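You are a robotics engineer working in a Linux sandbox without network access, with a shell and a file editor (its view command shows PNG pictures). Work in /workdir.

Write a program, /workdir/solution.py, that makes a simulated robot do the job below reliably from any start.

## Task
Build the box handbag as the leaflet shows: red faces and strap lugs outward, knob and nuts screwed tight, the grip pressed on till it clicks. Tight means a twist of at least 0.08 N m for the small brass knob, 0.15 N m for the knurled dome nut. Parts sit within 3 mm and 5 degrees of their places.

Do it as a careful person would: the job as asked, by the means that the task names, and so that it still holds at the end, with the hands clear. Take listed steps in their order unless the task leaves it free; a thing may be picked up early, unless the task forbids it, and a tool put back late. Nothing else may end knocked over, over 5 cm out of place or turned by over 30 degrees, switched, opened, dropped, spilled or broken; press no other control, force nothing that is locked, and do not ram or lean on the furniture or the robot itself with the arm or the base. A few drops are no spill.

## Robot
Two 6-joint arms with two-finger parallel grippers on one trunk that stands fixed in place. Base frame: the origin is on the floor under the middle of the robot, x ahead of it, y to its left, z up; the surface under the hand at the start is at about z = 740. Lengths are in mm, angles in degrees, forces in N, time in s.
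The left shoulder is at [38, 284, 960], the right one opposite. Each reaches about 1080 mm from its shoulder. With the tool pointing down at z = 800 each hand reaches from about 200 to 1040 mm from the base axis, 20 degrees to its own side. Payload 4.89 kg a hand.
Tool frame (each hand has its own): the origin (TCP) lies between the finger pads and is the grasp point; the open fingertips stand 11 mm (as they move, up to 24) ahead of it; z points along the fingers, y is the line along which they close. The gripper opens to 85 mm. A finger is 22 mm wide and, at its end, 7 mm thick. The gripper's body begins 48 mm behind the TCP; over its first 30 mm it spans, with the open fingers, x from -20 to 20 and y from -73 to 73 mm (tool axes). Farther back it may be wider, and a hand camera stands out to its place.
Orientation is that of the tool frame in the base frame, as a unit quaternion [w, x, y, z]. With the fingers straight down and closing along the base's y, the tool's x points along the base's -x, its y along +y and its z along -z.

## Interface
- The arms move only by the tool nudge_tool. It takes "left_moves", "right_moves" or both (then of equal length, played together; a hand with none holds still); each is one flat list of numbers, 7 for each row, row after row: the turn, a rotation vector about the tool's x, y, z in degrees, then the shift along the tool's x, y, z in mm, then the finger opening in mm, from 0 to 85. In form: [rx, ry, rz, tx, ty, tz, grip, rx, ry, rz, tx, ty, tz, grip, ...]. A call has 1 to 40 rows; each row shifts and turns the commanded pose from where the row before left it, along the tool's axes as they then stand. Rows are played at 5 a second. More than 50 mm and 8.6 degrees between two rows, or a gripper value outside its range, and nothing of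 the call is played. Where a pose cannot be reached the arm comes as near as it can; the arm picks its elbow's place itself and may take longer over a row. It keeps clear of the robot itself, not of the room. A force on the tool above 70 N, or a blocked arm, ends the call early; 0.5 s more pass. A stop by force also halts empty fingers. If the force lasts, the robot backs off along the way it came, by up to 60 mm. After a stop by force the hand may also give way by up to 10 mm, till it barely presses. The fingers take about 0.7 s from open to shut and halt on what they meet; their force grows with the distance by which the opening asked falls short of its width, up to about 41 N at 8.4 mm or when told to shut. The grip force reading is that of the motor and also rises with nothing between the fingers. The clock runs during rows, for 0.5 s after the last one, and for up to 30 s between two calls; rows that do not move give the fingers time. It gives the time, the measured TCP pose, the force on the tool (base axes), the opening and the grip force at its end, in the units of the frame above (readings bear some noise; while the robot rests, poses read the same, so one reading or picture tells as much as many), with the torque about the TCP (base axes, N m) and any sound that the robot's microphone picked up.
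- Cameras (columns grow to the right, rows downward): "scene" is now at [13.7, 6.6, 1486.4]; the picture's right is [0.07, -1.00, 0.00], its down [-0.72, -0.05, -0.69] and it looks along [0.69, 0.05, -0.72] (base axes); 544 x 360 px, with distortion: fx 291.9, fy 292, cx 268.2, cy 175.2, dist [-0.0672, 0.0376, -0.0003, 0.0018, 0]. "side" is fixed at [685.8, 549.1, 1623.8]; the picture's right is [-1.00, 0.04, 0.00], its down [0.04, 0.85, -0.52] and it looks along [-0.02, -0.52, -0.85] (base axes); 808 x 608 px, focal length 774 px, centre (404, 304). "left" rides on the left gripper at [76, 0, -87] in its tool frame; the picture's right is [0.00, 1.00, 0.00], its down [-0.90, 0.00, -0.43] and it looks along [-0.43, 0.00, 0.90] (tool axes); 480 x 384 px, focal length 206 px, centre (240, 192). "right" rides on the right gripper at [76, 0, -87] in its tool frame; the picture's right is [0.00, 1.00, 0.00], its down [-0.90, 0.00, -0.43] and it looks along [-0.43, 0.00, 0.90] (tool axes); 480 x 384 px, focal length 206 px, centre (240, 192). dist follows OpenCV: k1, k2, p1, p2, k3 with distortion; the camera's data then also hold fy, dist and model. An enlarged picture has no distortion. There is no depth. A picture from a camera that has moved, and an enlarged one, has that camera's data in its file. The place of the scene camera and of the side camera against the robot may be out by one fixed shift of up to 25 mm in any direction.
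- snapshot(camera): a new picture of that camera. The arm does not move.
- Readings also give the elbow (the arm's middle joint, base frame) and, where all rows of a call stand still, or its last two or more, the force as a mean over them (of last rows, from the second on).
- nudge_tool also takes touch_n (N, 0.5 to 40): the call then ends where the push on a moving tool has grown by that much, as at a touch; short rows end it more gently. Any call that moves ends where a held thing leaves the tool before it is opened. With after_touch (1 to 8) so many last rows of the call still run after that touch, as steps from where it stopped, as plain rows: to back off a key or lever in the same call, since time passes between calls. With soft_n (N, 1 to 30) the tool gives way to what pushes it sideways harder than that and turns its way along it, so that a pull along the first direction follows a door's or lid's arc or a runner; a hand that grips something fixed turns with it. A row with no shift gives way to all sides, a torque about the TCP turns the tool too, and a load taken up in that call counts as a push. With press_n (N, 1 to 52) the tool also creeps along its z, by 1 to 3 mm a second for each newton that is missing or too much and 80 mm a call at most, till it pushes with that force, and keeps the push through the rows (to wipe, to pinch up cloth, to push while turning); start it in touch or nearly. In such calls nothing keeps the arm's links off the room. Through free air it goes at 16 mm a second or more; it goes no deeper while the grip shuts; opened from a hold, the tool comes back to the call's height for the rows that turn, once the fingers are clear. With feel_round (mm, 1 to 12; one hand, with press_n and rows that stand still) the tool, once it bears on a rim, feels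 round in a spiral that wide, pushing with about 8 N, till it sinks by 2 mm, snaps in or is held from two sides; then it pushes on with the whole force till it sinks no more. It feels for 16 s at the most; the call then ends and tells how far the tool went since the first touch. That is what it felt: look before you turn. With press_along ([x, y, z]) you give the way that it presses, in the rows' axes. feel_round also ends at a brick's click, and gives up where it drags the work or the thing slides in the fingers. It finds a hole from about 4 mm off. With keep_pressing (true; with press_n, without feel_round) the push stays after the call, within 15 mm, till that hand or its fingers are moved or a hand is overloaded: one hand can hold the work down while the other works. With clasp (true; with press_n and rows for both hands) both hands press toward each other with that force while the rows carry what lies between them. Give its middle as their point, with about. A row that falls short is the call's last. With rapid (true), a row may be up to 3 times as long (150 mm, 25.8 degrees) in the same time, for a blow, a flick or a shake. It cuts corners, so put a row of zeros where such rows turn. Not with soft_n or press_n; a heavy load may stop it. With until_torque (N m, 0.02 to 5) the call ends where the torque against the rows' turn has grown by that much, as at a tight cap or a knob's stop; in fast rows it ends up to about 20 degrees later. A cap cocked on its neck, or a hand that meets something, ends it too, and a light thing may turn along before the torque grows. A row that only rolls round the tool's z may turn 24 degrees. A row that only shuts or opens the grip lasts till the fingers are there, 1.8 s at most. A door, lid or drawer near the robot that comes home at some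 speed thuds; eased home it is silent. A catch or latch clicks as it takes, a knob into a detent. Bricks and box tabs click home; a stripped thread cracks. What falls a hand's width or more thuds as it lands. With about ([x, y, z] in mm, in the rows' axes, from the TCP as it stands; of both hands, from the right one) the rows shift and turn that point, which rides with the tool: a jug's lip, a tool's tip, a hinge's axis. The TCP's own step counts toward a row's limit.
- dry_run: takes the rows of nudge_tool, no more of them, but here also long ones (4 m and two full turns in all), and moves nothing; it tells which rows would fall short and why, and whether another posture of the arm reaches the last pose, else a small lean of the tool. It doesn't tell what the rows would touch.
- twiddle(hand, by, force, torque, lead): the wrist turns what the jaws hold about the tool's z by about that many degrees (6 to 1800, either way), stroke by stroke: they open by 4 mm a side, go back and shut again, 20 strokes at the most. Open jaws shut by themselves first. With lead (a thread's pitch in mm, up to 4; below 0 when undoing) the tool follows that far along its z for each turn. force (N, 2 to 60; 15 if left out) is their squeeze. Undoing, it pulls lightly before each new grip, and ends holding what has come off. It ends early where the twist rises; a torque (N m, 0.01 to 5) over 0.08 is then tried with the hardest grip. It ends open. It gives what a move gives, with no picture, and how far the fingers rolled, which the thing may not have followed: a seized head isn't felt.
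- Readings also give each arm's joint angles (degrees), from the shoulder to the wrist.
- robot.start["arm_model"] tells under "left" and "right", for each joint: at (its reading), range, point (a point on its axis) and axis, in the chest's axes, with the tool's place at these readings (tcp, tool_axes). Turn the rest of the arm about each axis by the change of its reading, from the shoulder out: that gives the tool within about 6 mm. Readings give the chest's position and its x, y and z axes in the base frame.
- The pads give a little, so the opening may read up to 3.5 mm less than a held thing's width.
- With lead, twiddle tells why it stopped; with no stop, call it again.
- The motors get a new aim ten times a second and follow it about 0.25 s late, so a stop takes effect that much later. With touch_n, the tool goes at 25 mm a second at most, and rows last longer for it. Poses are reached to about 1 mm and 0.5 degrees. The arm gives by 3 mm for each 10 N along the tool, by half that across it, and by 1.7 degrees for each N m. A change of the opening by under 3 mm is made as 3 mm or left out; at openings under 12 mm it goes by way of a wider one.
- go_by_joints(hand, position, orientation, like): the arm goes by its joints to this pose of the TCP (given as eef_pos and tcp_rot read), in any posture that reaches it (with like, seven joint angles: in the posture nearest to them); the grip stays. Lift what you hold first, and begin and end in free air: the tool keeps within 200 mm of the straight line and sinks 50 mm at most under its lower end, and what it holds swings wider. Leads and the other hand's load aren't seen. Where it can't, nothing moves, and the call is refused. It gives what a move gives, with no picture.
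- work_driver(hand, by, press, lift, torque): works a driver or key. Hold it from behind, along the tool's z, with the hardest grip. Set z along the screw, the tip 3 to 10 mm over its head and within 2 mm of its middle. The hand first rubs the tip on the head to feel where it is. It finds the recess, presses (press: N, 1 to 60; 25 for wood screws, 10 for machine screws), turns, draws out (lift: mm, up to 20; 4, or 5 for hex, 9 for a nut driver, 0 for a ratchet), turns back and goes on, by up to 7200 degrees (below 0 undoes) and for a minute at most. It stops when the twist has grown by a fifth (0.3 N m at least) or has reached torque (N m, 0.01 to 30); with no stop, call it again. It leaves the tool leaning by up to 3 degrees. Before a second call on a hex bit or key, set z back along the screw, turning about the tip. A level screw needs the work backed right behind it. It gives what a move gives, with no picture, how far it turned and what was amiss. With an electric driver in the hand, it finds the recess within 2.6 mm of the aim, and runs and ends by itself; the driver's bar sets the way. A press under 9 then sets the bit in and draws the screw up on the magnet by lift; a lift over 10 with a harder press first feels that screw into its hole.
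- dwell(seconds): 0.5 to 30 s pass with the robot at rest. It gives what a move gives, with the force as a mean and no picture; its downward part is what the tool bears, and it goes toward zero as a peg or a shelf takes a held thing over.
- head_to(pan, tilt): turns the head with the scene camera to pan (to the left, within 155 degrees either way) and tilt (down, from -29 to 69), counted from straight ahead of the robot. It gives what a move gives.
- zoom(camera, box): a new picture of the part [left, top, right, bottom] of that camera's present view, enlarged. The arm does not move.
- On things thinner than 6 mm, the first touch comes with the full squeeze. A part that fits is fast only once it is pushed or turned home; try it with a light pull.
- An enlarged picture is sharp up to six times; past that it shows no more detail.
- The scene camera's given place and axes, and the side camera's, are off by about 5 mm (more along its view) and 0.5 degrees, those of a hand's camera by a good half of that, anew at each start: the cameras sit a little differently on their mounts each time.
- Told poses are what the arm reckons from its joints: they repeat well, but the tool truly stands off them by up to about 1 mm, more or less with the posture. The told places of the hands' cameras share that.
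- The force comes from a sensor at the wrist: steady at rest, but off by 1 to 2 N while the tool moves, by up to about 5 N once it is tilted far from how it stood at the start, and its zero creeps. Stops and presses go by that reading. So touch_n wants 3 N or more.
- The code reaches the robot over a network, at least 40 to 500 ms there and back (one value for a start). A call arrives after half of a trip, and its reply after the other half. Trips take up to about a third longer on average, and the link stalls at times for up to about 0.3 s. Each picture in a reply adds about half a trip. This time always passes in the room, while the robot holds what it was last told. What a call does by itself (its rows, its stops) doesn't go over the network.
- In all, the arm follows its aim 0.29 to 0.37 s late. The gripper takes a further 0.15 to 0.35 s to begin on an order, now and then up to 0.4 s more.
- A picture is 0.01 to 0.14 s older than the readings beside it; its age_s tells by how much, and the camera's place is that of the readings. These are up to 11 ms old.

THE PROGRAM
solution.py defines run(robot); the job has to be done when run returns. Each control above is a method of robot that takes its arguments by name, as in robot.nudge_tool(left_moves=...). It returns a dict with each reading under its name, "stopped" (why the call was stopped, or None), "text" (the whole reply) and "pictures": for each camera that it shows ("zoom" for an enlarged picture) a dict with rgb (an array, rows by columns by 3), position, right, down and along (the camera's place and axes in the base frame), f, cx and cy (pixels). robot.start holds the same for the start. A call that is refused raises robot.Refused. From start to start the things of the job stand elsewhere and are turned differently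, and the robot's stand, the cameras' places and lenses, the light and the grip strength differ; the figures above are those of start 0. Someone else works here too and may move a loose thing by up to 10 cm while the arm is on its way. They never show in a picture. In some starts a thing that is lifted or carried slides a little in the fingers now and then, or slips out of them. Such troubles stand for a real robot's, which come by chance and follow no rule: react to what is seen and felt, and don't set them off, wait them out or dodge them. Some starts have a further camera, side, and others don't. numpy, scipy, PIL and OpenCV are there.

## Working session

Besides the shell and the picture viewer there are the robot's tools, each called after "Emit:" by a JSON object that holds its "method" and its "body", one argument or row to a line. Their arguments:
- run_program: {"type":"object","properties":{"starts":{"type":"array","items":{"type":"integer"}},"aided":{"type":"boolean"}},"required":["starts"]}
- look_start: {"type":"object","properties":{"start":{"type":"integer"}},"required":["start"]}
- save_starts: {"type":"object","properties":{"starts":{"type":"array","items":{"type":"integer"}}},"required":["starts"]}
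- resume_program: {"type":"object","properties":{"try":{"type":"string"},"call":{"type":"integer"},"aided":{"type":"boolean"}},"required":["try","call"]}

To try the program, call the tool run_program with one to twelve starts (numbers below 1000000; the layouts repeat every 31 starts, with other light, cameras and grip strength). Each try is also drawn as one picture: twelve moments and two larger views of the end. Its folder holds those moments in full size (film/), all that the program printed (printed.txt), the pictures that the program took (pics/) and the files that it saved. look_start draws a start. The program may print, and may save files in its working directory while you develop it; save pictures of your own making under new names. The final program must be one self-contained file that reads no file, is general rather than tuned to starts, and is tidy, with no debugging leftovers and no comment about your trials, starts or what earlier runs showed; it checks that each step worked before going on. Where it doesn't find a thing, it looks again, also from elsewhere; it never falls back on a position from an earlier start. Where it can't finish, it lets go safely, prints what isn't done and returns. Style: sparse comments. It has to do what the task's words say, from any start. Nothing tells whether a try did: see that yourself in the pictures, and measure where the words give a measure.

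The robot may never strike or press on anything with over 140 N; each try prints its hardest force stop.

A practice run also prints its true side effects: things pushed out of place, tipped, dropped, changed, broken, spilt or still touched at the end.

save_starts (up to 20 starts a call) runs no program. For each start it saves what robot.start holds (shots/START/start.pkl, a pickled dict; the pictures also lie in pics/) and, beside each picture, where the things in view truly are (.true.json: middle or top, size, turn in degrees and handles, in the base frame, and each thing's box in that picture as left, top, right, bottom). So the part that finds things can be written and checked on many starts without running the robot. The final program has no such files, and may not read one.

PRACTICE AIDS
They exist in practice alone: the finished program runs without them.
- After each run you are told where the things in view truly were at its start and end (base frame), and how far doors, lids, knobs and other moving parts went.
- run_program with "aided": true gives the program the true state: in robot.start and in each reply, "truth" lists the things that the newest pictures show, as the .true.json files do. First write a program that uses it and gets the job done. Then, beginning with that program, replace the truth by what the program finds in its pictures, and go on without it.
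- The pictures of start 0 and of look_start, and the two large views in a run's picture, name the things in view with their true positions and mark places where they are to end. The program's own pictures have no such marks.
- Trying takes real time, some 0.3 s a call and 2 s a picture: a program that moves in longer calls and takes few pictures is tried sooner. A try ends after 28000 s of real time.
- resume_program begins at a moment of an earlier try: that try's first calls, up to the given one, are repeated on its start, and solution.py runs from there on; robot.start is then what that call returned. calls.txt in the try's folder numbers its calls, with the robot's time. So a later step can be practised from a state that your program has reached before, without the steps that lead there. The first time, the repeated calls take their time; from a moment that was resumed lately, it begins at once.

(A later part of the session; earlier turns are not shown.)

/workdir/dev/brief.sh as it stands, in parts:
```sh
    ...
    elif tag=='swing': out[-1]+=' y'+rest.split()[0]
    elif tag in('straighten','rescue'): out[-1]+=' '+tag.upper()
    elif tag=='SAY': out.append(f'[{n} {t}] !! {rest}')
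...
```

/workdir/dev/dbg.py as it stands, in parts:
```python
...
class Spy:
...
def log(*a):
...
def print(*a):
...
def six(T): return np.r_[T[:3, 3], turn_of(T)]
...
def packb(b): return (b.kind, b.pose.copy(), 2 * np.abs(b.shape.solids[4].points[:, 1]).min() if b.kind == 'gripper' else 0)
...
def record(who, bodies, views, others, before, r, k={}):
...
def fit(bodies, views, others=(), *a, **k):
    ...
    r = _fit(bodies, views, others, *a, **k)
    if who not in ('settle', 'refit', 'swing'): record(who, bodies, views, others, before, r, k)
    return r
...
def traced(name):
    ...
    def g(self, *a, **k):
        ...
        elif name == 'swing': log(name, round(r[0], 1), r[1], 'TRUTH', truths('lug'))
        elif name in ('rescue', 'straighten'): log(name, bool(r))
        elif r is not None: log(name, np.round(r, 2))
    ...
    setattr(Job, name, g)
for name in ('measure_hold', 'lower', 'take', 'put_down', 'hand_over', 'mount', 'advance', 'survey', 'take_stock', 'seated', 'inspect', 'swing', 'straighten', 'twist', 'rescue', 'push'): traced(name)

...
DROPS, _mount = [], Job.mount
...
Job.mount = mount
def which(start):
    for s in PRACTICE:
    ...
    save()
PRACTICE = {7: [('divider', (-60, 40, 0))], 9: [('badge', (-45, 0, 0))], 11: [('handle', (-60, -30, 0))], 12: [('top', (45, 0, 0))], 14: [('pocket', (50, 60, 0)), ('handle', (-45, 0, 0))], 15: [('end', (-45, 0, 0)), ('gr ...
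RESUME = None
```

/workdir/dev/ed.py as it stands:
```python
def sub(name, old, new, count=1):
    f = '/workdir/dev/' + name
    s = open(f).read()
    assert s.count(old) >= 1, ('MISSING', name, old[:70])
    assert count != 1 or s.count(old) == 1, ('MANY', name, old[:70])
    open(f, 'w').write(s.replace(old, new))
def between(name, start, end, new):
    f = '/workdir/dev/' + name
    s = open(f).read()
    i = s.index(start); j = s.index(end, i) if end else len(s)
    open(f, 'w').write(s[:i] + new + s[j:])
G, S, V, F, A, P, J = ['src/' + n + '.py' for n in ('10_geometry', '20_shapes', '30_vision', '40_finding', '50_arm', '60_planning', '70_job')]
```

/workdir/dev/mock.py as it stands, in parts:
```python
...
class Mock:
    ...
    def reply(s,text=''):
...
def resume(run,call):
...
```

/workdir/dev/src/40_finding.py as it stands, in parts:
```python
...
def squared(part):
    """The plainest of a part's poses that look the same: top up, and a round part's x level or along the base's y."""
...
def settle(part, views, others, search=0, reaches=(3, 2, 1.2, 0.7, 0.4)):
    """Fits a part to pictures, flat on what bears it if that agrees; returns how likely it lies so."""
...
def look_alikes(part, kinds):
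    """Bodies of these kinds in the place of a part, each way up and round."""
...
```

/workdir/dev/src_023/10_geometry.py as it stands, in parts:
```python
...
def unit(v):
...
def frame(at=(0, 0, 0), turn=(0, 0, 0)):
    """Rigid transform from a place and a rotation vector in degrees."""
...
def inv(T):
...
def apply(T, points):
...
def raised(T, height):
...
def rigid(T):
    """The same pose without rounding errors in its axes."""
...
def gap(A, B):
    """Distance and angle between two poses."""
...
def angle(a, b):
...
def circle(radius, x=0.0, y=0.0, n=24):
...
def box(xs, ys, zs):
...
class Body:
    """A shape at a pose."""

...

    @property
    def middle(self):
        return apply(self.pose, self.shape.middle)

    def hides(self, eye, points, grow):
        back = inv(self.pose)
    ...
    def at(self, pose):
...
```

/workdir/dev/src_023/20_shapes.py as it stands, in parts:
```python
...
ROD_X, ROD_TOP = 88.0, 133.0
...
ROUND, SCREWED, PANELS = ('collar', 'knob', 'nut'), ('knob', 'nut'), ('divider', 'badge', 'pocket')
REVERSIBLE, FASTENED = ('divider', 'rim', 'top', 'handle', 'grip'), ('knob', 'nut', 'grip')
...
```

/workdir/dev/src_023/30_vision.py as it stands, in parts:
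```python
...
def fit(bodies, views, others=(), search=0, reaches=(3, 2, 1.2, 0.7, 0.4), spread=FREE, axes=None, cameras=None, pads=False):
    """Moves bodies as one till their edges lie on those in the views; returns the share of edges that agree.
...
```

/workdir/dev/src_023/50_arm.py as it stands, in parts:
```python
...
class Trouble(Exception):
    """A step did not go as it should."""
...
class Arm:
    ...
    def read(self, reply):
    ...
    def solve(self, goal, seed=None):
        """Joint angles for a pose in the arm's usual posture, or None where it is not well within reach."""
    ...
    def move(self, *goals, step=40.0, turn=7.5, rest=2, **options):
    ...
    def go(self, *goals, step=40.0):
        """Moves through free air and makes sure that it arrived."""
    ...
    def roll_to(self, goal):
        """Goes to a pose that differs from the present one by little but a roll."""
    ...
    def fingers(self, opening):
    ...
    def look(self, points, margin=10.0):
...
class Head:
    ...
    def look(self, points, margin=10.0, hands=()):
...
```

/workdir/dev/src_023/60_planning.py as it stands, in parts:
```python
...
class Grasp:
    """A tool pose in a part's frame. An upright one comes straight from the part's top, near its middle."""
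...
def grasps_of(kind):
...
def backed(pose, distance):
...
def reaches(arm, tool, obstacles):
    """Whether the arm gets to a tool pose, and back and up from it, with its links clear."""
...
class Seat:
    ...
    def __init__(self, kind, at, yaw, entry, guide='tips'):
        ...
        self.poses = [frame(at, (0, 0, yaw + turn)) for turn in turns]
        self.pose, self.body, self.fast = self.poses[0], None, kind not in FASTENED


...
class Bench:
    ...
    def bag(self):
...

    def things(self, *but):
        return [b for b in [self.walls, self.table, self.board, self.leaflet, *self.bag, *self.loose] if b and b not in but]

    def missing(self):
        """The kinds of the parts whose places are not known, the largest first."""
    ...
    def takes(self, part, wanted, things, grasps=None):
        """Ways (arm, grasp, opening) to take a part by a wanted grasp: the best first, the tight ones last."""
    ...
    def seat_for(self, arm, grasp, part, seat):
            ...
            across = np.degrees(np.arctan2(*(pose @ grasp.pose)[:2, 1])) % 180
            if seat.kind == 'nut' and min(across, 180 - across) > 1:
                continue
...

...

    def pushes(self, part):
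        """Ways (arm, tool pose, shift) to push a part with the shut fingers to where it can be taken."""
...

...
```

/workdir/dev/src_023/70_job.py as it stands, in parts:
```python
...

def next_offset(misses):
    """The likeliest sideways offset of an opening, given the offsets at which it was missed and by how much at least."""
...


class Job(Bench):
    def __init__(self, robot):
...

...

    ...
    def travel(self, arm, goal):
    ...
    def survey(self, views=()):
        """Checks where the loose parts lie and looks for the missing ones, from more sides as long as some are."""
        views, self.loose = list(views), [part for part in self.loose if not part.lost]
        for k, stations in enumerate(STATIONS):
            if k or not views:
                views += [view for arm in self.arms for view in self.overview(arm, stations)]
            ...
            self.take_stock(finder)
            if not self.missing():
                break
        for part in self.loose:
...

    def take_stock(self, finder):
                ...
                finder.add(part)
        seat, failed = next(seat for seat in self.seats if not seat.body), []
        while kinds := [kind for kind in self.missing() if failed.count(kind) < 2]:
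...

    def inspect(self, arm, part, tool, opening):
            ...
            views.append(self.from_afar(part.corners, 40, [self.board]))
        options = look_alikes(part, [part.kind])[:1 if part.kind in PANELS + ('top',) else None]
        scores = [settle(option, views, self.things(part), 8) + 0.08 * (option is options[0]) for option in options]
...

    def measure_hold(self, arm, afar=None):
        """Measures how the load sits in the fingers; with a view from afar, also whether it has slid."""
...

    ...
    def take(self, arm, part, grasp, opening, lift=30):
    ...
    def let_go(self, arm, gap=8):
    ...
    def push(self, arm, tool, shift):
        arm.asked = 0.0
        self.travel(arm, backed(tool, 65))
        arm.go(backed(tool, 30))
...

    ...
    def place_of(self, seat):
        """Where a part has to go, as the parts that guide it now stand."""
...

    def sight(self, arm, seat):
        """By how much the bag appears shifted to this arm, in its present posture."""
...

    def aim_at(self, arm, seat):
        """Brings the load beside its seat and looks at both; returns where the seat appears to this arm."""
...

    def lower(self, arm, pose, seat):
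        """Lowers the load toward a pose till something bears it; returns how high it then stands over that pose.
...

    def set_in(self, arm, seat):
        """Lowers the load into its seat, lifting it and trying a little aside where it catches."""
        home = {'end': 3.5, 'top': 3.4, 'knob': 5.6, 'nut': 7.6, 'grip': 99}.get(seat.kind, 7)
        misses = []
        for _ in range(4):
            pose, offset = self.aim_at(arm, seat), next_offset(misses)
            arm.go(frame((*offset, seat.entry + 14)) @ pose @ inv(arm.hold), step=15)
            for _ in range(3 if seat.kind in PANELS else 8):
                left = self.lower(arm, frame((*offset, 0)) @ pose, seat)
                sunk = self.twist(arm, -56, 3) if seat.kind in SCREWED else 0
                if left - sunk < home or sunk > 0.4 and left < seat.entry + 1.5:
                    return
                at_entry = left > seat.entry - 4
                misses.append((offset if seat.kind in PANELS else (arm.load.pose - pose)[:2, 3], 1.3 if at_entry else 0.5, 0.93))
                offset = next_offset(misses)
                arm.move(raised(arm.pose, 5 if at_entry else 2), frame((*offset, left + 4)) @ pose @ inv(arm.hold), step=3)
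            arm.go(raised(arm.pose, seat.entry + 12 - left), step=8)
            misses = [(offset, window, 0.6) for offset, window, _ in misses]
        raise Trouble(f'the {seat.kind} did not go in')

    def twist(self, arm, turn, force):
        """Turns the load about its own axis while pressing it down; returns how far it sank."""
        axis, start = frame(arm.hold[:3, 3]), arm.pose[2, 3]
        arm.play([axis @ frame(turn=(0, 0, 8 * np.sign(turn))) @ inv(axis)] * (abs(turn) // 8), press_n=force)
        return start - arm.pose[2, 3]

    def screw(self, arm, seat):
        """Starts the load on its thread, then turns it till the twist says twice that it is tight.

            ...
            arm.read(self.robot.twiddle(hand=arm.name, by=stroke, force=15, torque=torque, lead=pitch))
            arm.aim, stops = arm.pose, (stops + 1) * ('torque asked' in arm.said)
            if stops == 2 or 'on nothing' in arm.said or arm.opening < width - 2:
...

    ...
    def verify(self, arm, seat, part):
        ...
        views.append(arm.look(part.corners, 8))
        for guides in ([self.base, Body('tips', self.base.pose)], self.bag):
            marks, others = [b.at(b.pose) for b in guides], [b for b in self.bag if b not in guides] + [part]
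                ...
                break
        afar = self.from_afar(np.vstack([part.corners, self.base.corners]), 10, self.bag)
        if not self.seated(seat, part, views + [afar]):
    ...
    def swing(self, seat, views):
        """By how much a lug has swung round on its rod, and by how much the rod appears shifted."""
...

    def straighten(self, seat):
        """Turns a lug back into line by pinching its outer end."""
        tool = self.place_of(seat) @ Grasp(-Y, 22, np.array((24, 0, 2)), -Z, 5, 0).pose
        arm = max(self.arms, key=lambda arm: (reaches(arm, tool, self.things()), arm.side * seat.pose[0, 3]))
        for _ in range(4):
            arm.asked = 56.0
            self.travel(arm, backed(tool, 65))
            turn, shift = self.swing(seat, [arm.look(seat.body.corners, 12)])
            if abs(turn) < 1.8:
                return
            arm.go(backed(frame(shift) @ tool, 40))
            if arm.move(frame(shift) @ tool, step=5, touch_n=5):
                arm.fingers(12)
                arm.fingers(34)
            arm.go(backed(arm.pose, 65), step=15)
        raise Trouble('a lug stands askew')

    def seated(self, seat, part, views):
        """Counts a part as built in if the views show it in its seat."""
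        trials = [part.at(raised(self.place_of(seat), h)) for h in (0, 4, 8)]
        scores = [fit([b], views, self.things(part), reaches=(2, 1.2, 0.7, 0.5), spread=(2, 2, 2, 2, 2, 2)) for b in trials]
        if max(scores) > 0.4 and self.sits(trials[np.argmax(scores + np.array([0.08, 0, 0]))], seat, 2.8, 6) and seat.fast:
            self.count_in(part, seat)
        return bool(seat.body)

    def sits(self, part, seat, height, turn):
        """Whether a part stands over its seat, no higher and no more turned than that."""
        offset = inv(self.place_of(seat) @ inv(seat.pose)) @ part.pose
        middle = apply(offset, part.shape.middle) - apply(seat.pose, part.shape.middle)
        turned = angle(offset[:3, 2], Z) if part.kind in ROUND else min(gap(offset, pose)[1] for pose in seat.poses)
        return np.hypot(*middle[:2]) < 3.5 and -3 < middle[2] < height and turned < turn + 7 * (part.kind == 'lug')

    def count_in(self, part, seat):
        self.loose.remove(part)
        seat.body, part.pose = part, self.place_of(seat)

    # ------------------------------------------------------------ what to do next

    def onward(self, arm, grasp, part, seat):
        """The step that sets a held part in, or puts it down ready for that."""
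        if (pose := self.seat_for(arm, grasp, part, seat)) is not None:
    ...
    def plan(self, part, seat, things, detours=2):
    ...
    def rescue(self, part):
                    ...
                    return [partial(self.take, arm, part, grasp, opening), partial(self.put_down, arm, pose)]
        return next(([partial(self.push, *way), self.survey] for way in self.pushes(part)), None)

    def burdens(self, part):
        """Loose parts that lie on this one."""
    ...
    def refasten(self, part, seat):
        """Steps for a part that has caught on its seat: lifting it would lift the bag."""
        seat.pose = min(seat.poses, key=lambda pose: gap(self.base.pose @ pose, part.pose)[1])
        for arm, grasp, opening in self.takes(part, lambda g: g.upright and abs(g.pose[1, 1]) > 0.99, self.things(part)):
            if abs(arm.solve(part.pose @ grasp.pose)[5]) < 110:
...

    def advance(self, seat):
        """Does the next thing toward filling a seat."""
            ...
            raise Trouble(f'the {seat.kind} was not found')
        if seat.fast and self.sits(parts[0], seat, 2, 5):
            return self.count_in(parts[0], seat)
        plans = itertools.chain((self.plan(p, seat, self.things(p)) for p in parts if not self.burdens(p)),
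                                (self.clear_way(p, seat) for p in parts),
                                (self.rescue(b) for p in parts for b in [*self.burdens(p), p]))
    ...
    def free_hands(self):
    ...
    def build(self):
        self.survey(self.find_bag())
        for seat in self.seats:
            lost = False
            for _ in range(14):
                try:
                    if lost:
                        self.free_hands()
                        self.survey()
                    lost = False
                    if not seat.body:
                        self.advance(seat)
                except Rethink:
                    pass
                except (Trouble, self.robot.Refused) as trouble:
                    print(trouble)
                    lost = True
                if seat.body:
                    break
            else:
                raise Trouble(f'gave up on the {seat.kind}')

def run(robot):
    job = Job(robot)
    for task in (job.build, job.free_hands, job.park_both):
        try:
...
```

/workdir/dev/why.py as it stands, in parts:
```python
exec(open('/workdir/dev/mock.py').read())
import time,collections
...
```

```bash
cd /workdir; export OMP_NUM_THREADS=1 OPENBLAS_NUM_THREADS=1; cat > /tmp/e2.py <<'E'
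exec(open('/workdir/dev/ed.py').read())
# planning
sub(P, "if seat.kind == 'nut' and min(across, 180 - across) > 1:", "if seat.kind in ('collar', 'nut') and min(across, 180 - across) > 1:")
sub(P, "self.pose, self.body, self.fast = self.poses[0], None, kind not in FASTENED", "self.pose, self.body, self.fast, self.tries = self.poses[0], None, kind not in FASTENED, 0")
sub(P, '''    def things(self, *but):''', '''    @property
    def next_seat(self):
        return next((seat for seat in self.seats if not seat.body), None)

    def things(self, *but):''')
sub(P, '''    def pushes(self, part):''', '''    def way_on(self, part, seat):
        """A way (arm, grasp, opening) to take a part that stands on its seat, with the fingers closing across the bag."""
        part.pose = squared(part)
        seat.pose = min(seat.poses, key=lambda pose: gap(self.base.pose @ pose, part.pose)[1])
        across = self.base.pose[:3, 1] @ part.pose[:3, :3]
        for arm, grasp, opening in self.takes(part, lambda g: g.upright and abs(g.pose[:3, 1] @ across) > 0.95, self.things(part)):
            if abs(grasp.pose[:3, 1] @ across) > 0.99 - 0.04 * (part.kind != 'nut') and abs(arm.solve(part.pose @ grasp.pose)[5]) < 110:
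                return arm, grasp, opening
        raise Trouble(f'found no way to take the {seat.kind} on its seat')

    def pushes(self, part):''')
# job
between(J, 'def next_offset(misses):', 'class Job(Bench):', '''def next_offset(offsets, clues):
    """The likeliest of these offsets for an opening. A clue tells whether it lies within a reach of one, and with what doubt."""
    chance = 1 / (1 + (offsets ** 2).sum(axis=1) / 0.9 ** 2) ** 2
    for offset, reach, within, doubt in clues:
        near = np.exp(-(np.linalg.norm(offsets - offset, axis=1) / (1.15 * reach)) ** 4)
        chance *= doubt + (1 - doubt) * (near if within else 1 - near)
    return offsets[chance.argmax()]


''')
sub(J, '''        views, self.loose = list(views), [part for part in self.loose if not part.lost]
''', '''        views, self.loose = list(views), [part for part in self.loose if not part.lost]
        wanted = [self.next_seat.kind] if self.leaflet else self.missing()
''')
sub(J, '''            if not self.missing():
                break''', '''            if not set(wanted) & set(self.missing()):
                break''')
sub(J, "from more sides as long as some are.", "from more sides as long as they are wanted.")
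sub(J, "seat, failed = next(seat for seat in self.seats if not seat.body), []", "seat, failed = self.next_seat, []")
between(J, "        options = look_alikes(part, [part.kind])[:1", "    def measure_hold", '''        kinds = [kind for kind in SCREWED if kind != part.kind and any(s.kind == kind and not s.body for s in self.seats)]
        options = look_alikes(part, [part.kind] + kinds * (part.kind in SCREWED))[:1 if part.kind in PANELS + ('top',) else None]
        scores = [settle(option, views, self.things(part), 8) + 0.08 * (option is options[0]) for option in options]
        if max(scores) < 0.58:
            part.lost = True
            raise Trouble(f'the {part.kind} is not where it was')
        before, best = part.at(part.pose), options[np.argmax(scores)]
        part.pose = best.pose = squared(best)
        if best.kind != part.kind:
            self.mistaken(part, best)
        return best.kind == part.kind and np.linalg.norm(part.middle - before.middle) < 8 and gap(part.pose, before.pose)[1] < 10

    def mistaken(self, part, right):
        """Gives a part its right kind; if that makes one too many, the one least lately checked gets the other kind."""
        self.loose.remove(part)
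        if right.kind not in self.missing():
            twin = next(b for b in self.loose if b.kind == right.kind)
            self.loose[self.loose.index(twin)] = look_alikes(twin, [part.kind])[0]
        self.loose.append(right)

''')
sub(J, '''        arm.asked = 0.0
        self.travel(arm, backed(tool, 65))''', '''        arm.asked, self.failed = 0.0, []
        self.travel(arm, backed(tool, 65))''')
between(J, '    def sight(self, arm, seat):', '    def aim_at', '''    def shift_of(self, guides, views, others, turn):
        """How the bag has moved within the play of its jig, as these parts of it appear; None if they hardly show."""
        best = 0.45, None
        for shift, search in [((0, 0), 3), ((0, 0), 0)] + [(shift, 0) for shift in circle(1.5, n=6)]:
            marks = [b.at(frame((*shift, 0)) @ b.pose) for b in guides]
            agree = fit(marks, views, others, search, (1.2, 0.7, 0.4, 0.3), (2, 2, 0, 0, 0, turn))
            motion = marks[0].pose @ inv(guides[0].pose)
            agree -= 0.006 * sum(gap(motion @ self.base.pose, body.pose)[0] ** 2 for body in (self.base, self.board))
            best = max(best, (agree, motion), key=lambda option: option[0])
        return best[1]

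    def sight(self, arm, seat):
        """By how much the bag appears shifted to this arm, in its present posture."""
        pose, eye, length = self.place_of(seat), (arm.pose @ arm.mount)[:3, 3], arm.load.shape.size[0]
        reach = 0 if length < 60 else ROD_X if seat.guide == 'tips' else length / 2
        spot = min(apply(pose, [(x, 0, seat.entry) for x in (-reach, reach)]), key=lambda p: np.linalg.norm(p - eye))
        view = arm.look(spot + box((-15, 15), (-15, 15), (-25, 0)), 12)
        view.hands.append(arm.load)
        guides = [b for b in self.bag if b.kind == seat.guide] or [Body('tips', self.base.pose), self.base]
        return self.shift_of(guides, [view], [b for b in self.bag if b not in guides], 0)

''')
sub(J, '''None if they hardly show."""
        best = 0.45, None''', '''not at all if they hardly show."""
        best = 0.4, np.eye(4)''')
between(J, '    def set_in(self, arm, seat):', '    def twist(', '''    def set_in(self, arm, seat):
        """Lowers the load into its seat, lifting it and trying a little aside where it catches."""
        home = {'end': 3.5, 'top': 3.4, 'knob': 5.6, 'nut': 7.6, 'grip': 5}.get(seat.kind, 7)
        steps, clues = np.arange(-20, 21) * 0.15, []
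        offsets = np.array(list(itertools.product([0] if seat.kind == 'grip' else steps, steps))) @ self.base.pose[:2, :2].T
        for _ in range(5):
            pose, offset = self.aim_at(arm, seat), next_offset(offsets, clues)
            arm.go(frame((*offset, seat.entry + 14)) @ pose @ inv(arm.hold), step=15)
            for _ in range(3 if arm.load.shape.size[0] > 100 else 6):
                left = self.lower(arm, frame((*offset, 0)) @ pose, seat)
                sunk = self.twist(arm, -56, 3) if seat.kind in SCREWED else 0
                if left - sunk < home or sunk > 0.4 and left < seat.entry + 1.5:
                    return
                depth, tried = seat.entry - left, offset if seat.kind in PANELS else (arm.load.pose - pose)[:2, 3]
                swung = seat.kind == 'rim' and depth > 15
                entered = depth > 4 and not swung
                clues += [(tried, 1.3, True, 0.2), (tried, 0.5, False, 0.07)] if entered else [(tried, 1.3, False, 0.07)]
                if swung:
                    break
                offset, clear = next_offset(offsets, clues), left + (max(depth, 0) + 4 if depth < 15 else 3)
                arm.move(raised(arm.pose, clear - left), frame((*offset, clear)) @ pose @ inv(arm.hold), step=3)
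            arm.go(raised(arm.pose, max(seat.entry + 12 - (arm.load.pose - pose)[2, 3], 5)), step=8)
            clues = [(*clue[:3], 0.4) for clue in clues]
        raise Trouble(f'the {seat.kind} did not go in')

''')
sub(J, '''    def screw(self, arm, seat):''', '''    def back_off(self, arm):
        """Turns the load back on its thread by two short strokes."""
        part, tool = arm.load, arm.pose
        self.twist(arm, -56, 3)
        self.let_go(arm)
        arm.roll_to(tool)
        arm.load = part
        arm.fingers(arm.grasp.width - 10)
        self.twist(arm, -56, 3)

    def screw(self, arm, seat):''')
between(J, "        for guides in ([self.base, Body('tips', self.base.pose)], self.bag):", "        afar = self.from_afar", '''        guides = [b for b in self.bag + [part] if b.kind in ('handle', 'nut')]
        guides = guides if len(guides) > 2 else [self.base, Body('tips', self.base.pose)]
        motion = self.shift_of(guides, views, self.bag + [part], 1)
        for body in self.bag + [part]:
            body.pose = rigid(motion @ body.pose)
''')
sub(J, "self.shift_of(guides, views, self.bag + [part], 1)", "self.shift_of(guides, views, 1, [part])")
sub(J, "self.shift_of(guides, [view], [b for b in self.bag if b not in guides], 0)", "self.shift_of(guides, [view])")
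sub(J, "def shift_of(self, guides, views, others, turn):", "def shift_of(self, guides, views, turn=0, others=()):")
sub(J, "        best = 0.4, np.eye(4)\n", "        best, others = (0.4, np.eye(4)), [b for b in (*self.bag, *others) if b not in guides]\n")
between(J, '    def straighten(self, seat):', '    def count_in', '''    def straighten(self, seat):
        """Turns a lug back into line by pinching its outer end."""
        tool = self.place_of(seat) @ Grasp(-Y, 22, np.array((24, 0, 2)), -Z, 5, 0).pose
        arm = max(self.arms, key=lambda arm: (reaches(arm, tool, self.things()), arm.side * seat.pose[0, 3]))
        nut = next(s for s in self.seats if s.kind == 'nut' and s.pose[0, 3] == seat.pose[0, 3])
        for _ in range(5):
            arm.asked = 56.0
            self.travel(arm, backed(tool, 65))
            turn, shift = self.swing(seat, [arm.look(seat.body.corners, 12)])
            if abs(turn) < (3.6 if nut.body else 1.8):
                return
            if not nut.body:
                arm.go(backed(frame(shift) @ tool, 40))
                if arm.move(frame(shift) @ tool, step=5, touch_n=5):
                    arm.fingers(12)
                    arm.fingers(34)
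                arm.go(backed(arm.pose, 65), step=15)
            elif nut.tries < 8:
                self.slacken(nut)
        raise Trouble('a lug stands askew')

    def slacken(self, seat):
        """Loosens a nut, which is then again to be fastened."""
        part, seat.body, seat.fast = seat.body, None, False
        self.loose.append(part)
        arm, grasp, opening = self.way_on(part, seat)
        self.take(arm, part, grasp, opening, 0)
        try:
            self.back_off(arm)
        finally:
            self.let_go(arm)
        arm.go(raised(arm.pose, 60), step=15)

    def seated(self, seat, part, views):
        """Counts a part as built in if the views show it in its seat, or if it was felt to be fast and they leave that open."""
        trials = [part.at(raised(self.place_of(seat), h)) for h in (0, 4, 8)]
        scores = [fit([b], views, self.things(part), reaches=(2, 1.2, 0.7, 0.5), spread=(2, 2, 2, 2, 2, 2)) for b in trials]
        best, felt = trials[np.argmax(scores + np.array([0.08, 0, 0]))], part.kind in FASTENED
        if seat.fast and (self.sits(best, seat, 2.8 + felt, 6 + 6 * felt) if max(scores) > 0.4 + 0.2 * felt else felt):
            self.count_in(part, seat)
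        return bool(seat.body)

    def sits(self, part, seat, height, turn):
        """Whether a part stands over its seat, no higher and no more turned than that."""
        offset = inv(self.place_of(seat) @ inv(seat.pose)) @ part.pose
        middle = apply(offset, part.shape.middle) - apply(seat.pose, part.shape.middle)
        turned = angle(offset[:3, 2], Z) if part.kind in ROUND else min(gap(offset, pose)[1] for pose in seat.poses)
        aside = 6.5 if part.kind in FASTENED else 3.5
        return np.hypot(*middle[:2]) < aside and -4 < middle[2] < height and turned < turn + 7 * (part.kind == 'lug')

''')
sub(J, "        seat.body, part.pose = part, self.place_of(seat)\n", "        seat.body, part.pose, self.failed = part, self.place_of(seat), []\n")
sub(J, '''        return next(([partial(self.push, *way), self.survey] for way in self.pushes(part)), None)
''', '''        return self.shove(part)

    def shove(self, part):
        return next(([partial(self.push, *way), self.survey] for way in self.pushes(part)), None)

    def eludes(self, part):
        """Whether several tries to take a part have failed."""
        return sum(np.linalg.norm(tool[:3, 3] - part.middle) < part.shape.radius + 20 for _, tool in self.failed) > 2
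''')
between(J, '        seat.pose = min(seat.poses, key=lambda pose: gap(self.base.pose @ pose, part.pose)[1])\n        for arm', '    def advance', '''        arm, grasp, opening = self.way_on(part, seat)
        back = [partial(self.back_off, arm)] * (seat.kind in SCREWED)
        return [partial(self.take, arm, part, grasp, opening, 0), *back, partial(self.fasten, arm, seat)]

''')
sub(J, '''        if seat.fast and self.sits(parts[0], seat, 2, 5):''', '''        if seat.fast and self.sits(parts[0], seat, *((3, 12) if seat.kind in FASTENED else (2, 5))):''')
sub(J, '''        plans = itertools.chain((self.plan(p, seat, self.things(p)) for p in parts if not self.burdens(p)),
''', '''        plans = itertools.chain((self.shove(p) for p in parts if self.eludes(p)),
                                (self.plan(p, seat, self.things(p)) for p in parts if not self.burdens(p)),
''')
between(J, '        for seat in self.seats:\n            lost = False', '\n\ndef run(robot)', '''        lost = False
        while seat := self.next_seat:
            seat.tries += 1
            if seat.tries > 15:
                raise Trouble(f'gave up on the {seat.kind}')
            try:
                if lost:
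                    self.free_hands()
                    self.survey()
                lost = False
                self.advance(seat)
            except Rethink:
                pass
            except (Trouble, self.robot.Refused) as trouble:
                print(trouble)
                lost = True
''')
E
python3 /tmp/e2.py; dev/brief.sh 023_start9 300 | tail -32; dev/brief.sh 023_start14 250 | tail -12
```

```text
[362 594] badge: RESCUE takeR i:T
[372 642] !! the fingers missed the badge
[372 642] survey:
[412 679] STOCK FIT80 7s missing ['knob'] pocket[747,201,787]t1 handle[511,-312,779]t0 rim[776,-283,757]t4 top[649,-300,758]t0 grip[506,18,757]t0 lug[550,-130,759]t1 lug[550,32,759]t0 nut[448,-131,749]t0 nut[644,-189,758]t0 collar[766,76,754]t0 collar[742,-67,754]t0 badge[591,-39,763]t90
[433 707] STOCK FIT81 7s missing ['knob'] pocket[747,201,787]t1 handle[511,-312,779]t0 rim[776,-283,757]t4 top[650,-301,758]t0 grip[506,18,757]t0 lug[550,-130,759]t1 lug[550,32,759]t1 nut[448,-131,749]t0 nut[643,-189,758]t0 collar[765,76,754]t0 collar[742,-67,754]t0 badge[590,-40,766]t96
[465 766] STOCK FIT82 10s missing ['knob'] pocket[747,201,787]t1 handle[511,-312,779]t0 rim[776,-283,757]t4 top[650,-300,758]t0 grip[506,18,757]t0 lug[550,-131,759]t0 lug[550,32,759]t0 nut[448,-131,749]t0 nut[644,-189,758]t0 collar[765,76,754]t0 collar[742,-67,754]t0 badge[590,-40,766]t97
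[465 766] badge: RESCUE takeR i:T
[476 814] !! the fingers missed the badge
[476 814] survey:
[516 850] STOCK FIT85 4s missing ['knob'] pocket[747,200,787]t1 handle[511,-312,779]t0 rim[776,-283,757]t4 top[649,-300,758]t0 grip[506,18,757]t0 lug[550,-131,759]t1 lug[550,32,759]t0 nut[448,-131,749]t0 nut[644,-189,758]t0 collar[766,76,754]t0 collar[742,-66,754]t0 badge[589,-39,765]t99
[537 876] STOCK FIT86 7s missing ['knob'] pocket[747,201,787]t1 handle[511,-312,779]t0 rim[776,-283,757]t4 top[650,-301,758]t0 grip[506,18,757]t0 lug[550,-131,759]t1 lug[550,32,759]t0 nut[448,-131,749]t0 nut[644,-189,758]t0 collar[765,76,754]t0 collar[742,-67,754]t0 badge[589,-39,765]t99
[569 933] STOCK FIT87 13s missing ['knob'] pocket[747,201,787]t1 handle[511,-312,779]t0 rim[776,-283,757]t4 top[650,-300,758]t0 grip[506,18,757]t0 lug[550,-130,759]t2 lug[550,32,759]t0 nut[448,-131,749]t0 nut[644,-189,758]t0 collar[765,76,754]t0 collar[742,-67,754]t0 badge[589,-39,765]t99
[569 933] badge: RESCUE takeR i:T
[580 980] !! the fingers missed the badge
[580 980] survey:
[620 1017] STOCK FIT90 6s missing ['knob'] pocket[747,201,787]t1 handle[511,-312,779]t0 rim[776,-283,757]t4 top[650,-300,758]t0 grip[506,18,757]t0 lug[550,-131,759]t0 lug[550,32,759]t0 nut[448,-131,749]t0 nut[644,-189,758]t0 collar[766,76,754]t0 collar[742,-67,754]t0 badge[588,-39,765]t99
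[641 1046] STOCK FIT91 20s missing ['knob'] pocket[747,201,787]t1 handle[511,-312,779]t0 rim[776,-283,757]t4 top[650,-301,758]t0 grip[506,18,757]t0 lug[550,-131,759]t1 lug[550,32,759]t0 nut[448,-131,749]t0 nut[644,-189,758]t0 collar[765,76,754]t0 collar[742,-67,754]t0 badge[589,-40,765]t99
[673 1110] STOCK FIT92 8s missing ['knob'] pocket[747,201,787]t1 handle[511,-312,779]t0 rim[776,-283,757]t4 top[650,-300,758]t0 grip[506,18,757]t0 lug[550,-131,759]t1 lug[550,32,759]t0 nut[448,-131,749]t0 nut[644,-189,758]t0 collar[765,76,754]t0 collar[742,-67,754]t0 badge[589,-40,766]t97
[673 1110] badge: RESCUE takeR i:T
[683 1154] !! the fingers missed the badge
  File "solution.py", line 1973, in build
  File "solution.py", line 2073, in g
  File "solution.py", line 1945, in advance
  File "solution.py", line 2073, in g
  File "solution.py", line 1604, in take
  File "solution.py", line 1595, in close_on
  File "solution.py", line 2131, in run
  File "solution.py", line 1989, in run
  File "solution.py", line 1977, in build
  File "solution.py", line 2026, in print
    if len(SAID) > 18 or SAID.count(SAID[-1]) > 3 and 'slipped' not in SAID[-1] or SPY.clock > 4500: raise RuntimeError('debug cap')
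RuntimeError: debug cap
[898 1622] handle: takeR i:T h0.61(-1.0,-0.8,0.1,0,0) hand_overR h0.72(-0.1,0,0.6,0,0.2) put_downL
[923 1685] handle: takeL i:T h0.7(-0.6,-0.1,0,0,-0.1) mountL h0.76(-0.5,-0.1,0,0,-0.1) v-0.3 s:T y0.5 y0.2
[948 1728] nut: takeL i:T h0.78(-0.9,-0.1,0.8,0,0) mountL h0.79(-1.0,-0.1,0.8,0,0) v7.2 t1.1 t0.6 s:T y-11.7 y3.0 y-11.7 y-11.1 y-10.4 y-10.0
[1064 2075] !! a lug stands askew
[1064 2075] nut: takeL i:T h0.75(-0.4,-0.1,-0.5,0,0.4) mountL h0.73(-0.6,-0.1,-0.5,0,0.4) v8.3 t1.2 t0.3 s:T y-10.6 y2.4 y-10.7 y-9.3 y-9.2 y-9.0
[1180 2421] !! a lug stands askew
[1180 2421] grip: takeR i:T h0.87(-0.5,0.1,0.2,0,0) mountR h0.82(-0.2,0.1,0.2,0,0) v1.6 s:F[([620,-100,927],91,0)]
[1208 2466] !! the grip does not sit in its place
[1208 2466] survey:
[1248 2509] STOCK FIT358 0s missing [] grip[623,-100,926]t0
[1248 2509] grip:
[1248 2509] !! The handbag is built.
```

```bash
cd /workdir; export OMP_NUM_THREADS=1 OPENBLAS_NUM_THREADS=1; cat > /tmp/e3.py <<'E'
exec(open('/workdir/dev/ed.py').read())
between(P, "        across = self.base.pose[:3, 1] @ part.pose[:3, :3]", "                return arm, grasp, opening\n        raise", '''        across = unit(self.base.pose[:3, 1] @ part.pose[:3, :3] * (1, 1, 0)) if part.kind in ROUND else Y
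        for arm, grasp, opening in self.takes(part, lambda g: g.upright and abs(g.pose[:3, 1] @ across) > 0.99, self.things(part)):
            if abs(arm.solve(part.pose @ grasp.pose)[5]) < 110:
''')
sub('dbg.py', "def which(start):", '''_advance = Job.advance
def advance(self, seat):
    for k, (kind, turn) in enumerate(DROPS):
        if kind == 'swing' and seat.kind == 'nut' and np.sign(seat.pose[0, 3]) == turn[0]:
            del DROPS[k]
            lug = [s for s in self.seats if s.kind == 'lug' and s.pose[0, 3] == seat.pose[0, 3]][0]
            tool = self.place_of(lug) @ frame(turn=(0, 0, turn[1])) @ Grasp(-Y, 22, np.array((24, 0, 2)), -Z, 5, 0).pose
            arm = max(self.arms, key=lambda arm: (reaches(arm, tool, self.things()), arm.side * seat.pose[0, 3]))
            arm.asked = 56.0; self.travel(arm, backed(tool, 65)); arm.go(backed(tool, 40)); arm.move(tool, step=5, touch_n=5)
            arm.fingers(12); arm.fingers(34); arm.go(backed(arm.pose, 65), step=15); log('SAY practice swing')
            break
    _advance(self, seat)
Job.advance = advance
def which(start):''')
sub('dbg.py', "'twist', 'rescue', 'push'): traced(name)", "'twist', 'rescue', 'push', 'slacken', 'shove', 'mistaken', 'shift_of'): traced(name)")
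sub('dbg.py', "        elif name in ('rescue', 'straighten'): log(name, bool(r))", "        elif name in ('rescue', 'straighten', 'slacken', 'shove', 'mistaken'): log(name, bool(r))\n        elif name == 'shift_of':\n            B = [b.at(r @ b.pose) for b in a[0]]; record('shift', B, a[1], [b for b in self.bag if b not in a[0]], [packb(b) for b in a[0]], 0)")
sub('dbg.py', "if who not in ('settle', 'refit', 'swing'):", "if who not in ('settle', 'refit', 'swing', 'shift_of'):")
sub('brief.sh', "tag in('straighten','rescue')", "tag in('straighten','rescue','slacken','shove','mistaken')")
E
python3 /tmp/e3.py; python3 dev/build.py dbg.py; python3 -c "
import pickle
for r in ('023_start9','023_start14','023_start7','023_start11'):
    S=pickle.load(open(f'runs/{r}/states.pkl','rb')); print(r,list(S))
"; ls shots; cat dev/build.py
```

```text
023_start9 [81, 106, 131, 157, 169, 260, 270, 362, 372, 465, 476, 569, 580, 673]
023_start14 [78, 103, 112, 150, 160, 198, 208, 247, 272, 299, 325, 337, 406, 432, 457, 467, 506, 516, 555, 559, 593, 604, 643, 692, 717, 747, 751, 776, 801, 812, 851, 859, 898, 923, 948, 1064, 1180, 1208, 1248]
023_start7 [136, 165, 203, 215, 253, 279, 307, 334, 361, 384, 393, 490, 499, 597, 606, 703]
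023_start11 [81, 106, 131, 157, 183, 210, 236, 260, 274, 323, 359, 389, 403, 429, 433, 458, 470, 509, 523, 527, 566, 589, 603, 617, 707, 795, 834, 844, 937, 1029, 1121, 1213]
0
1
10
11
12
13
14
15
16
17
18
19
2
3
4
5
6
7
8
9
import sys,glob
src=''.join(open(f).read() for f in sorted(glob.glob('/workdir/dev/src/*.py')))
extra=''.join(open('/workdir/dev/'+f).read() for f in sys.argv[1:])
open('/workdir/solution.py','w').write(src.rstrip()+'\n'+('\n\n'+extra if extra else ''))
```

```bash
cd /workdir; export OMP_NUM_THREADS=1 OPENBLAS_NUM_THREADS=1; cat > /tmp/t1.py <<'E'
exec(open('/workdir/dev/mock.py').read())
import time
r,job=resume('023_start9',673); p=[b for b in job.loose if b.kind=='badge'][0]
t=time.time(); s=job.shove(p); print(time.time()-t, s and (s[0].args[0].name, six(s[0].args[1]), s[0].args[2]))
if s: s[0]()
r,job=resume('023_start14',1064)
nut=[s for s in job.seats if s.kind=='nut'][0]
job.inspect=lambda *a: True
job.measure_hold=lambda *a: 1
r.held=20
job.slacken(nut)
print(job.next_seat.kind, job.missing())
job.verify=lambda *a: print('verify')
r.say=lambda k:'torque asked' if 'by' in k else ''
job.advance(nut)
print(nut.fast)
# set_in with misses
r,job=resume('023_start11',183)
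for kind,seq in (('rim',[35,23,15,23,0]),('end',[105,117,5.4,0]),('grip',[10.7,10.7,10.7,2])):
    seat=[s for s in job.seats if s.kind==kind][0]; arm=job.arms[0]; part=Body(kind,np.eye(4)); arm.load=part; arm.grasp=[g for g in grasps_of(kind) if g.upright][0]; arm.hold=inv(arm.grasp.pose); r.held=arm.grasp.width
    P=job.base.pose@seat.pose
    def aim(arm,seat):
        print('AIM'); r.T['left']=raised(P,seat.entry+22)@inv(arm.hold); arm.read(r.reply()); arm.aim=arm.pose; return P
    it=iter(seq)
    def lower(arm,pose,seat):
        v=next(it); print('LOWER',(pose-P)[:2,3],v); r.T['left']=raised(pose,v)@inv(arm.hold); arm.read(r.reply()); arm.aim=arm.pose; return v
    job.aim_at,job.lower=aim,lower
    job.set_in(arm,seat)
E
python3 /tmp/t1.py 2>&1 | cut -c1-170
```

```text
1.2640528678894043 ('left', array([ 573.29, -137.99,  784.04,  124.33, -119.35,   -0.69]), array([-0.02, 55.  ,  0.  ]))
nudge right 10 {} [ 380. -410. 1100.   -0.  180.   -0.] 85.0
nudge left 17 {} [ 579.66 -132.11  848.46  124.33 -119.35   -0.69] 0.0
nudge left 3 {} [ 576.23 -135.28  813.77  124.33 -119.35   -0.69] 0.0
nudge left 8 {'touch_n': 5} [ 573.29 -137.99  784.04  124.33 -119.35   -0.69] 0.0
nudge left 16 {'touch_n': 8} [ 573.28  -82.99  784.04  124.33 -119.35   -0.69] 0.0
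nudge left 7 {} [ 579.64  -77.11  848.46  124.33 -119.35   -0.69] 0.0
nudge right 14 {} [ 620.72  -10.51  932.47 -127.28  127.28    0.  ] 85.0
nudge right 9 {'touch_n': 5} [ 620.72  -10.51  902.47 -127.28  127.28    0.  ] 85.0
nudge right 3 {} [ 620.72  -10.51  902.47 -127.28  127.28    0.  ] 10.600000000000001
nudge right 3 {} [ 620.72  -10.51  902.47 -127.28  127.28    0.  ] 10.600000000000001
nudge right 7 {'press_n': 3} [ 620.72  -10.51  902.47 -172.13   52.63    0.  ] 10.600000000000001
nudge right 3 {} [ 620.72  -10.51  902.47 -172.13   52.63    0.  ] 28.6
nudge right 3 {} [ 620.72  -10.51  902.47 -127.28  127.28    0.  ] 28.6
nudge right 3 {} [ 620.72  -10.51  902.47 -127.28  127.28    0.  ] 28.6
nudge right 3 {} [ 620.72  -10.51  902.47 -127.28  127.28    0.  ] 10.600000000000001
nudge right 7 {'press_n': 3} [ 620.72  -10.51  902.47 -172.13   52.63    0.  ] 10.600000000000001
nudge right 3 {} [ 620.72  -10.51  902.47 -172.13   52.63    0.  ] 28.6
nudge right 6 {} [ 620.72  -10.51  962.47 -172.13   52.63    0.  ] 28.6
nut []
nudge right 10 {} [ 620.72  -10.51  932.47 -127.28  127.28    0.  ] 28.6
nudge right 9 {'touch_n': 5} [ 620.72  -10.51  902.47 -127.28  127.28    0.  ] 28.6
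nudge right 3 {} [ 620.72  -10.51  902.47 -127.28  127.28    0.  ] 10.600000000000001
nudge right 3 {} [ 620.72  -10.51  902.47 -127.28  127.28    0.  ] 10.600000000000001
nudge right 7 {'press_n': 3} [ 620.72  -10.51  902.47 -172.13   52.63    0.  ] 10.600000000000001
nudge right 3 {} [ 620.72  -10.51  902.47 -172.13   52.63    0.  ] 28.6
nudge right 3 {} [ 620.72  -10.51  902.47 -127.28  127.28    0.  ] 28.6
nudge right 3 {} [ 620.72  -10.51  902.47 -127.28  127.28    0.  ] 28.6
nudge right 3 {} [ 620.72  -10.51  902.47 -127.28  127.28    0.  ] 10.600000000000001
nudge right 7 {'press_n': 3} [ 620.72  -10.51  902.47 -172.13   52.63    0.  ] 10.600000000000001
nudge right 14 {'press_n': 4} [620.72 -10.51 902.47 -52.63 172.13   0.  ] 10.600000000000001
nudge right 3 {} [620.72 -10.51 902.47 -52.63 172.13   0.  ] 28.6
nudge right 6 {} [ 620.72  -10.51  902.47 -171.73   53.93    0.  ] 28.6
nudge right 4 {} [ 620.72  -10.51  899.47 -171.73   53.92    0.  ] 28.6
twiddle {'hand': 'right', 'by': 110, 'force': 15, 'torque': 0.22, 'lead': 1.0}
nudge right 6 {} [620.72 -10.51 899.47 171.69 -53.77   0.46] 28.6
nudge right 3 {} [ 620.72  -10.51  899.47 -171.73   53.92    0.  ] 28.6
twiddle {'hand': 'right', 'by': 110, 'force': 15, 'torque': 0.22, 'lead': 1.0}
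nudge right 3 {} [ 620.72  -10.51  899.47 -127.48  126.99   -0.47] 28.6
nudge right 3 {} [ 620.72  -10.51  899.47 -127.43  127.13    0.  ] 28.6
nudge right 3 {} [ 620.72  -10.51  899.47 -127.43  127.13    0.  ] 28.6
nudge right 6 {} [ 620.72  -10.51  959.47 -127.43  127.13    0.  ] 28.6
verify
True
AIM
nudge left 3 {} [ 670.51   -0.51  912.19  127.06 -127.5    -0.  ] 85.0
LOWER [0. 0.] 35
nudge left 5 {} [ 670.51   -0.51  902.19  127.06 -127.5    -0.  ] 85.0
LOWER [0. 0.] 23
nudge left 9 {} [ 670.96   -1.26  902.19  127.06 -127.5    -0.  ] 85.0
LOWER [ 0.45 -0.75] 15
nudge left 6 {} [ 670.96   -1.26  910.19  127.06 -127.5    -0.  ] 85.0
AIM
nudge left 3 {} [ 670.21    0.1   912.19  127.06 -127.5    -0.  ] 85.0
LOWER [-0.3  0.6] 23
nudge left 9 {} [ 669.76   -0.5   902.19  127.06 -127.5    -0.  ] 85.0
LOWER [-0.75  0.  ] 0
AIM
nudge left 3 {} [ 670.81   87.49  974.99   -0.31 -180.      0.  ] 85.0
LOWER [0. 0.] 105
nudge left 9 {} [ 671.26   87.04  964.99   -0.31 -180.      0.  ] 85.0
LOWER [ 0.45 -0.45] 117
nudge left 5 {} [ 670.21   87.95  964.99   -0.31 -180.      0.  ] 85.0
LOWER [-0.6   0.45] 5.4
nudge left 4 {} [ 670.82   88.39  852.39   -0.31 -180.      0.  ] 85.0
LOWER [0.  0.9] 0
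AIM
nudge left 3 {} [ 670.51   -0.51  968.07  127.06 -127.5    -0.  ] 85.0
LOWER [0. 0.] 10.7
nudge left 5 {} [ 670.51   -0.51  958.07  127.06 -127.5    -0.  ] 85.0
LOWER [0. 0.] 10.7
nudge left 5 {} [ 672.16   -0.51  958.07  127.06 -127.5    -0.  ] 85.0
LOWER [ 1.65 -0.01] 10.7
nudge left 6 {} [ 668.86   -0.5   958.07  127.06 -127.5    -0.  ] 85.0
LOWER [-1.65  0.01] 2
```

```bash
cd /workdir; export OMP_NUM_THREADS=1 OPENBLAS_NUM_THREADS=1; cat > /tmp/e4.py <<'E'
exec(open('/workdir/dev/ed.py').read())
sub(J, "arm.go(raised(arm.pose, max(seat.entry + 12 - (arm.load.pose - pose)[2, 3], 5)), step=8)", "arm.go(raised(arm.pose, max(seat.entry + 24 - (arm.load.pose - pose)[2, 3], 5)), step=8)")
between('dbg.py', 'PRACTICE = {', 'RESUME = ', "PRACTICE = {9: [('badge', (-45, 0, 0))], 0: [('swing', (1, 9))], 3: [('swing', (-1, -9))]}\n")
E
python3 /tmp/e4.py; python3 dev/build.py dbg.py; python3 -c "import solution"; rm -f log.txt; rm -rf dev/src_024; cp -r dev/src dev/src_024; tail -3 solution.py
```

```text
    save()
PRACTICE = {9: [('badge', (-45, 0, 0))], 0: [('swing', (1, 9))], 3: [('swing', (-1, -9))]}
RESUME = None
```

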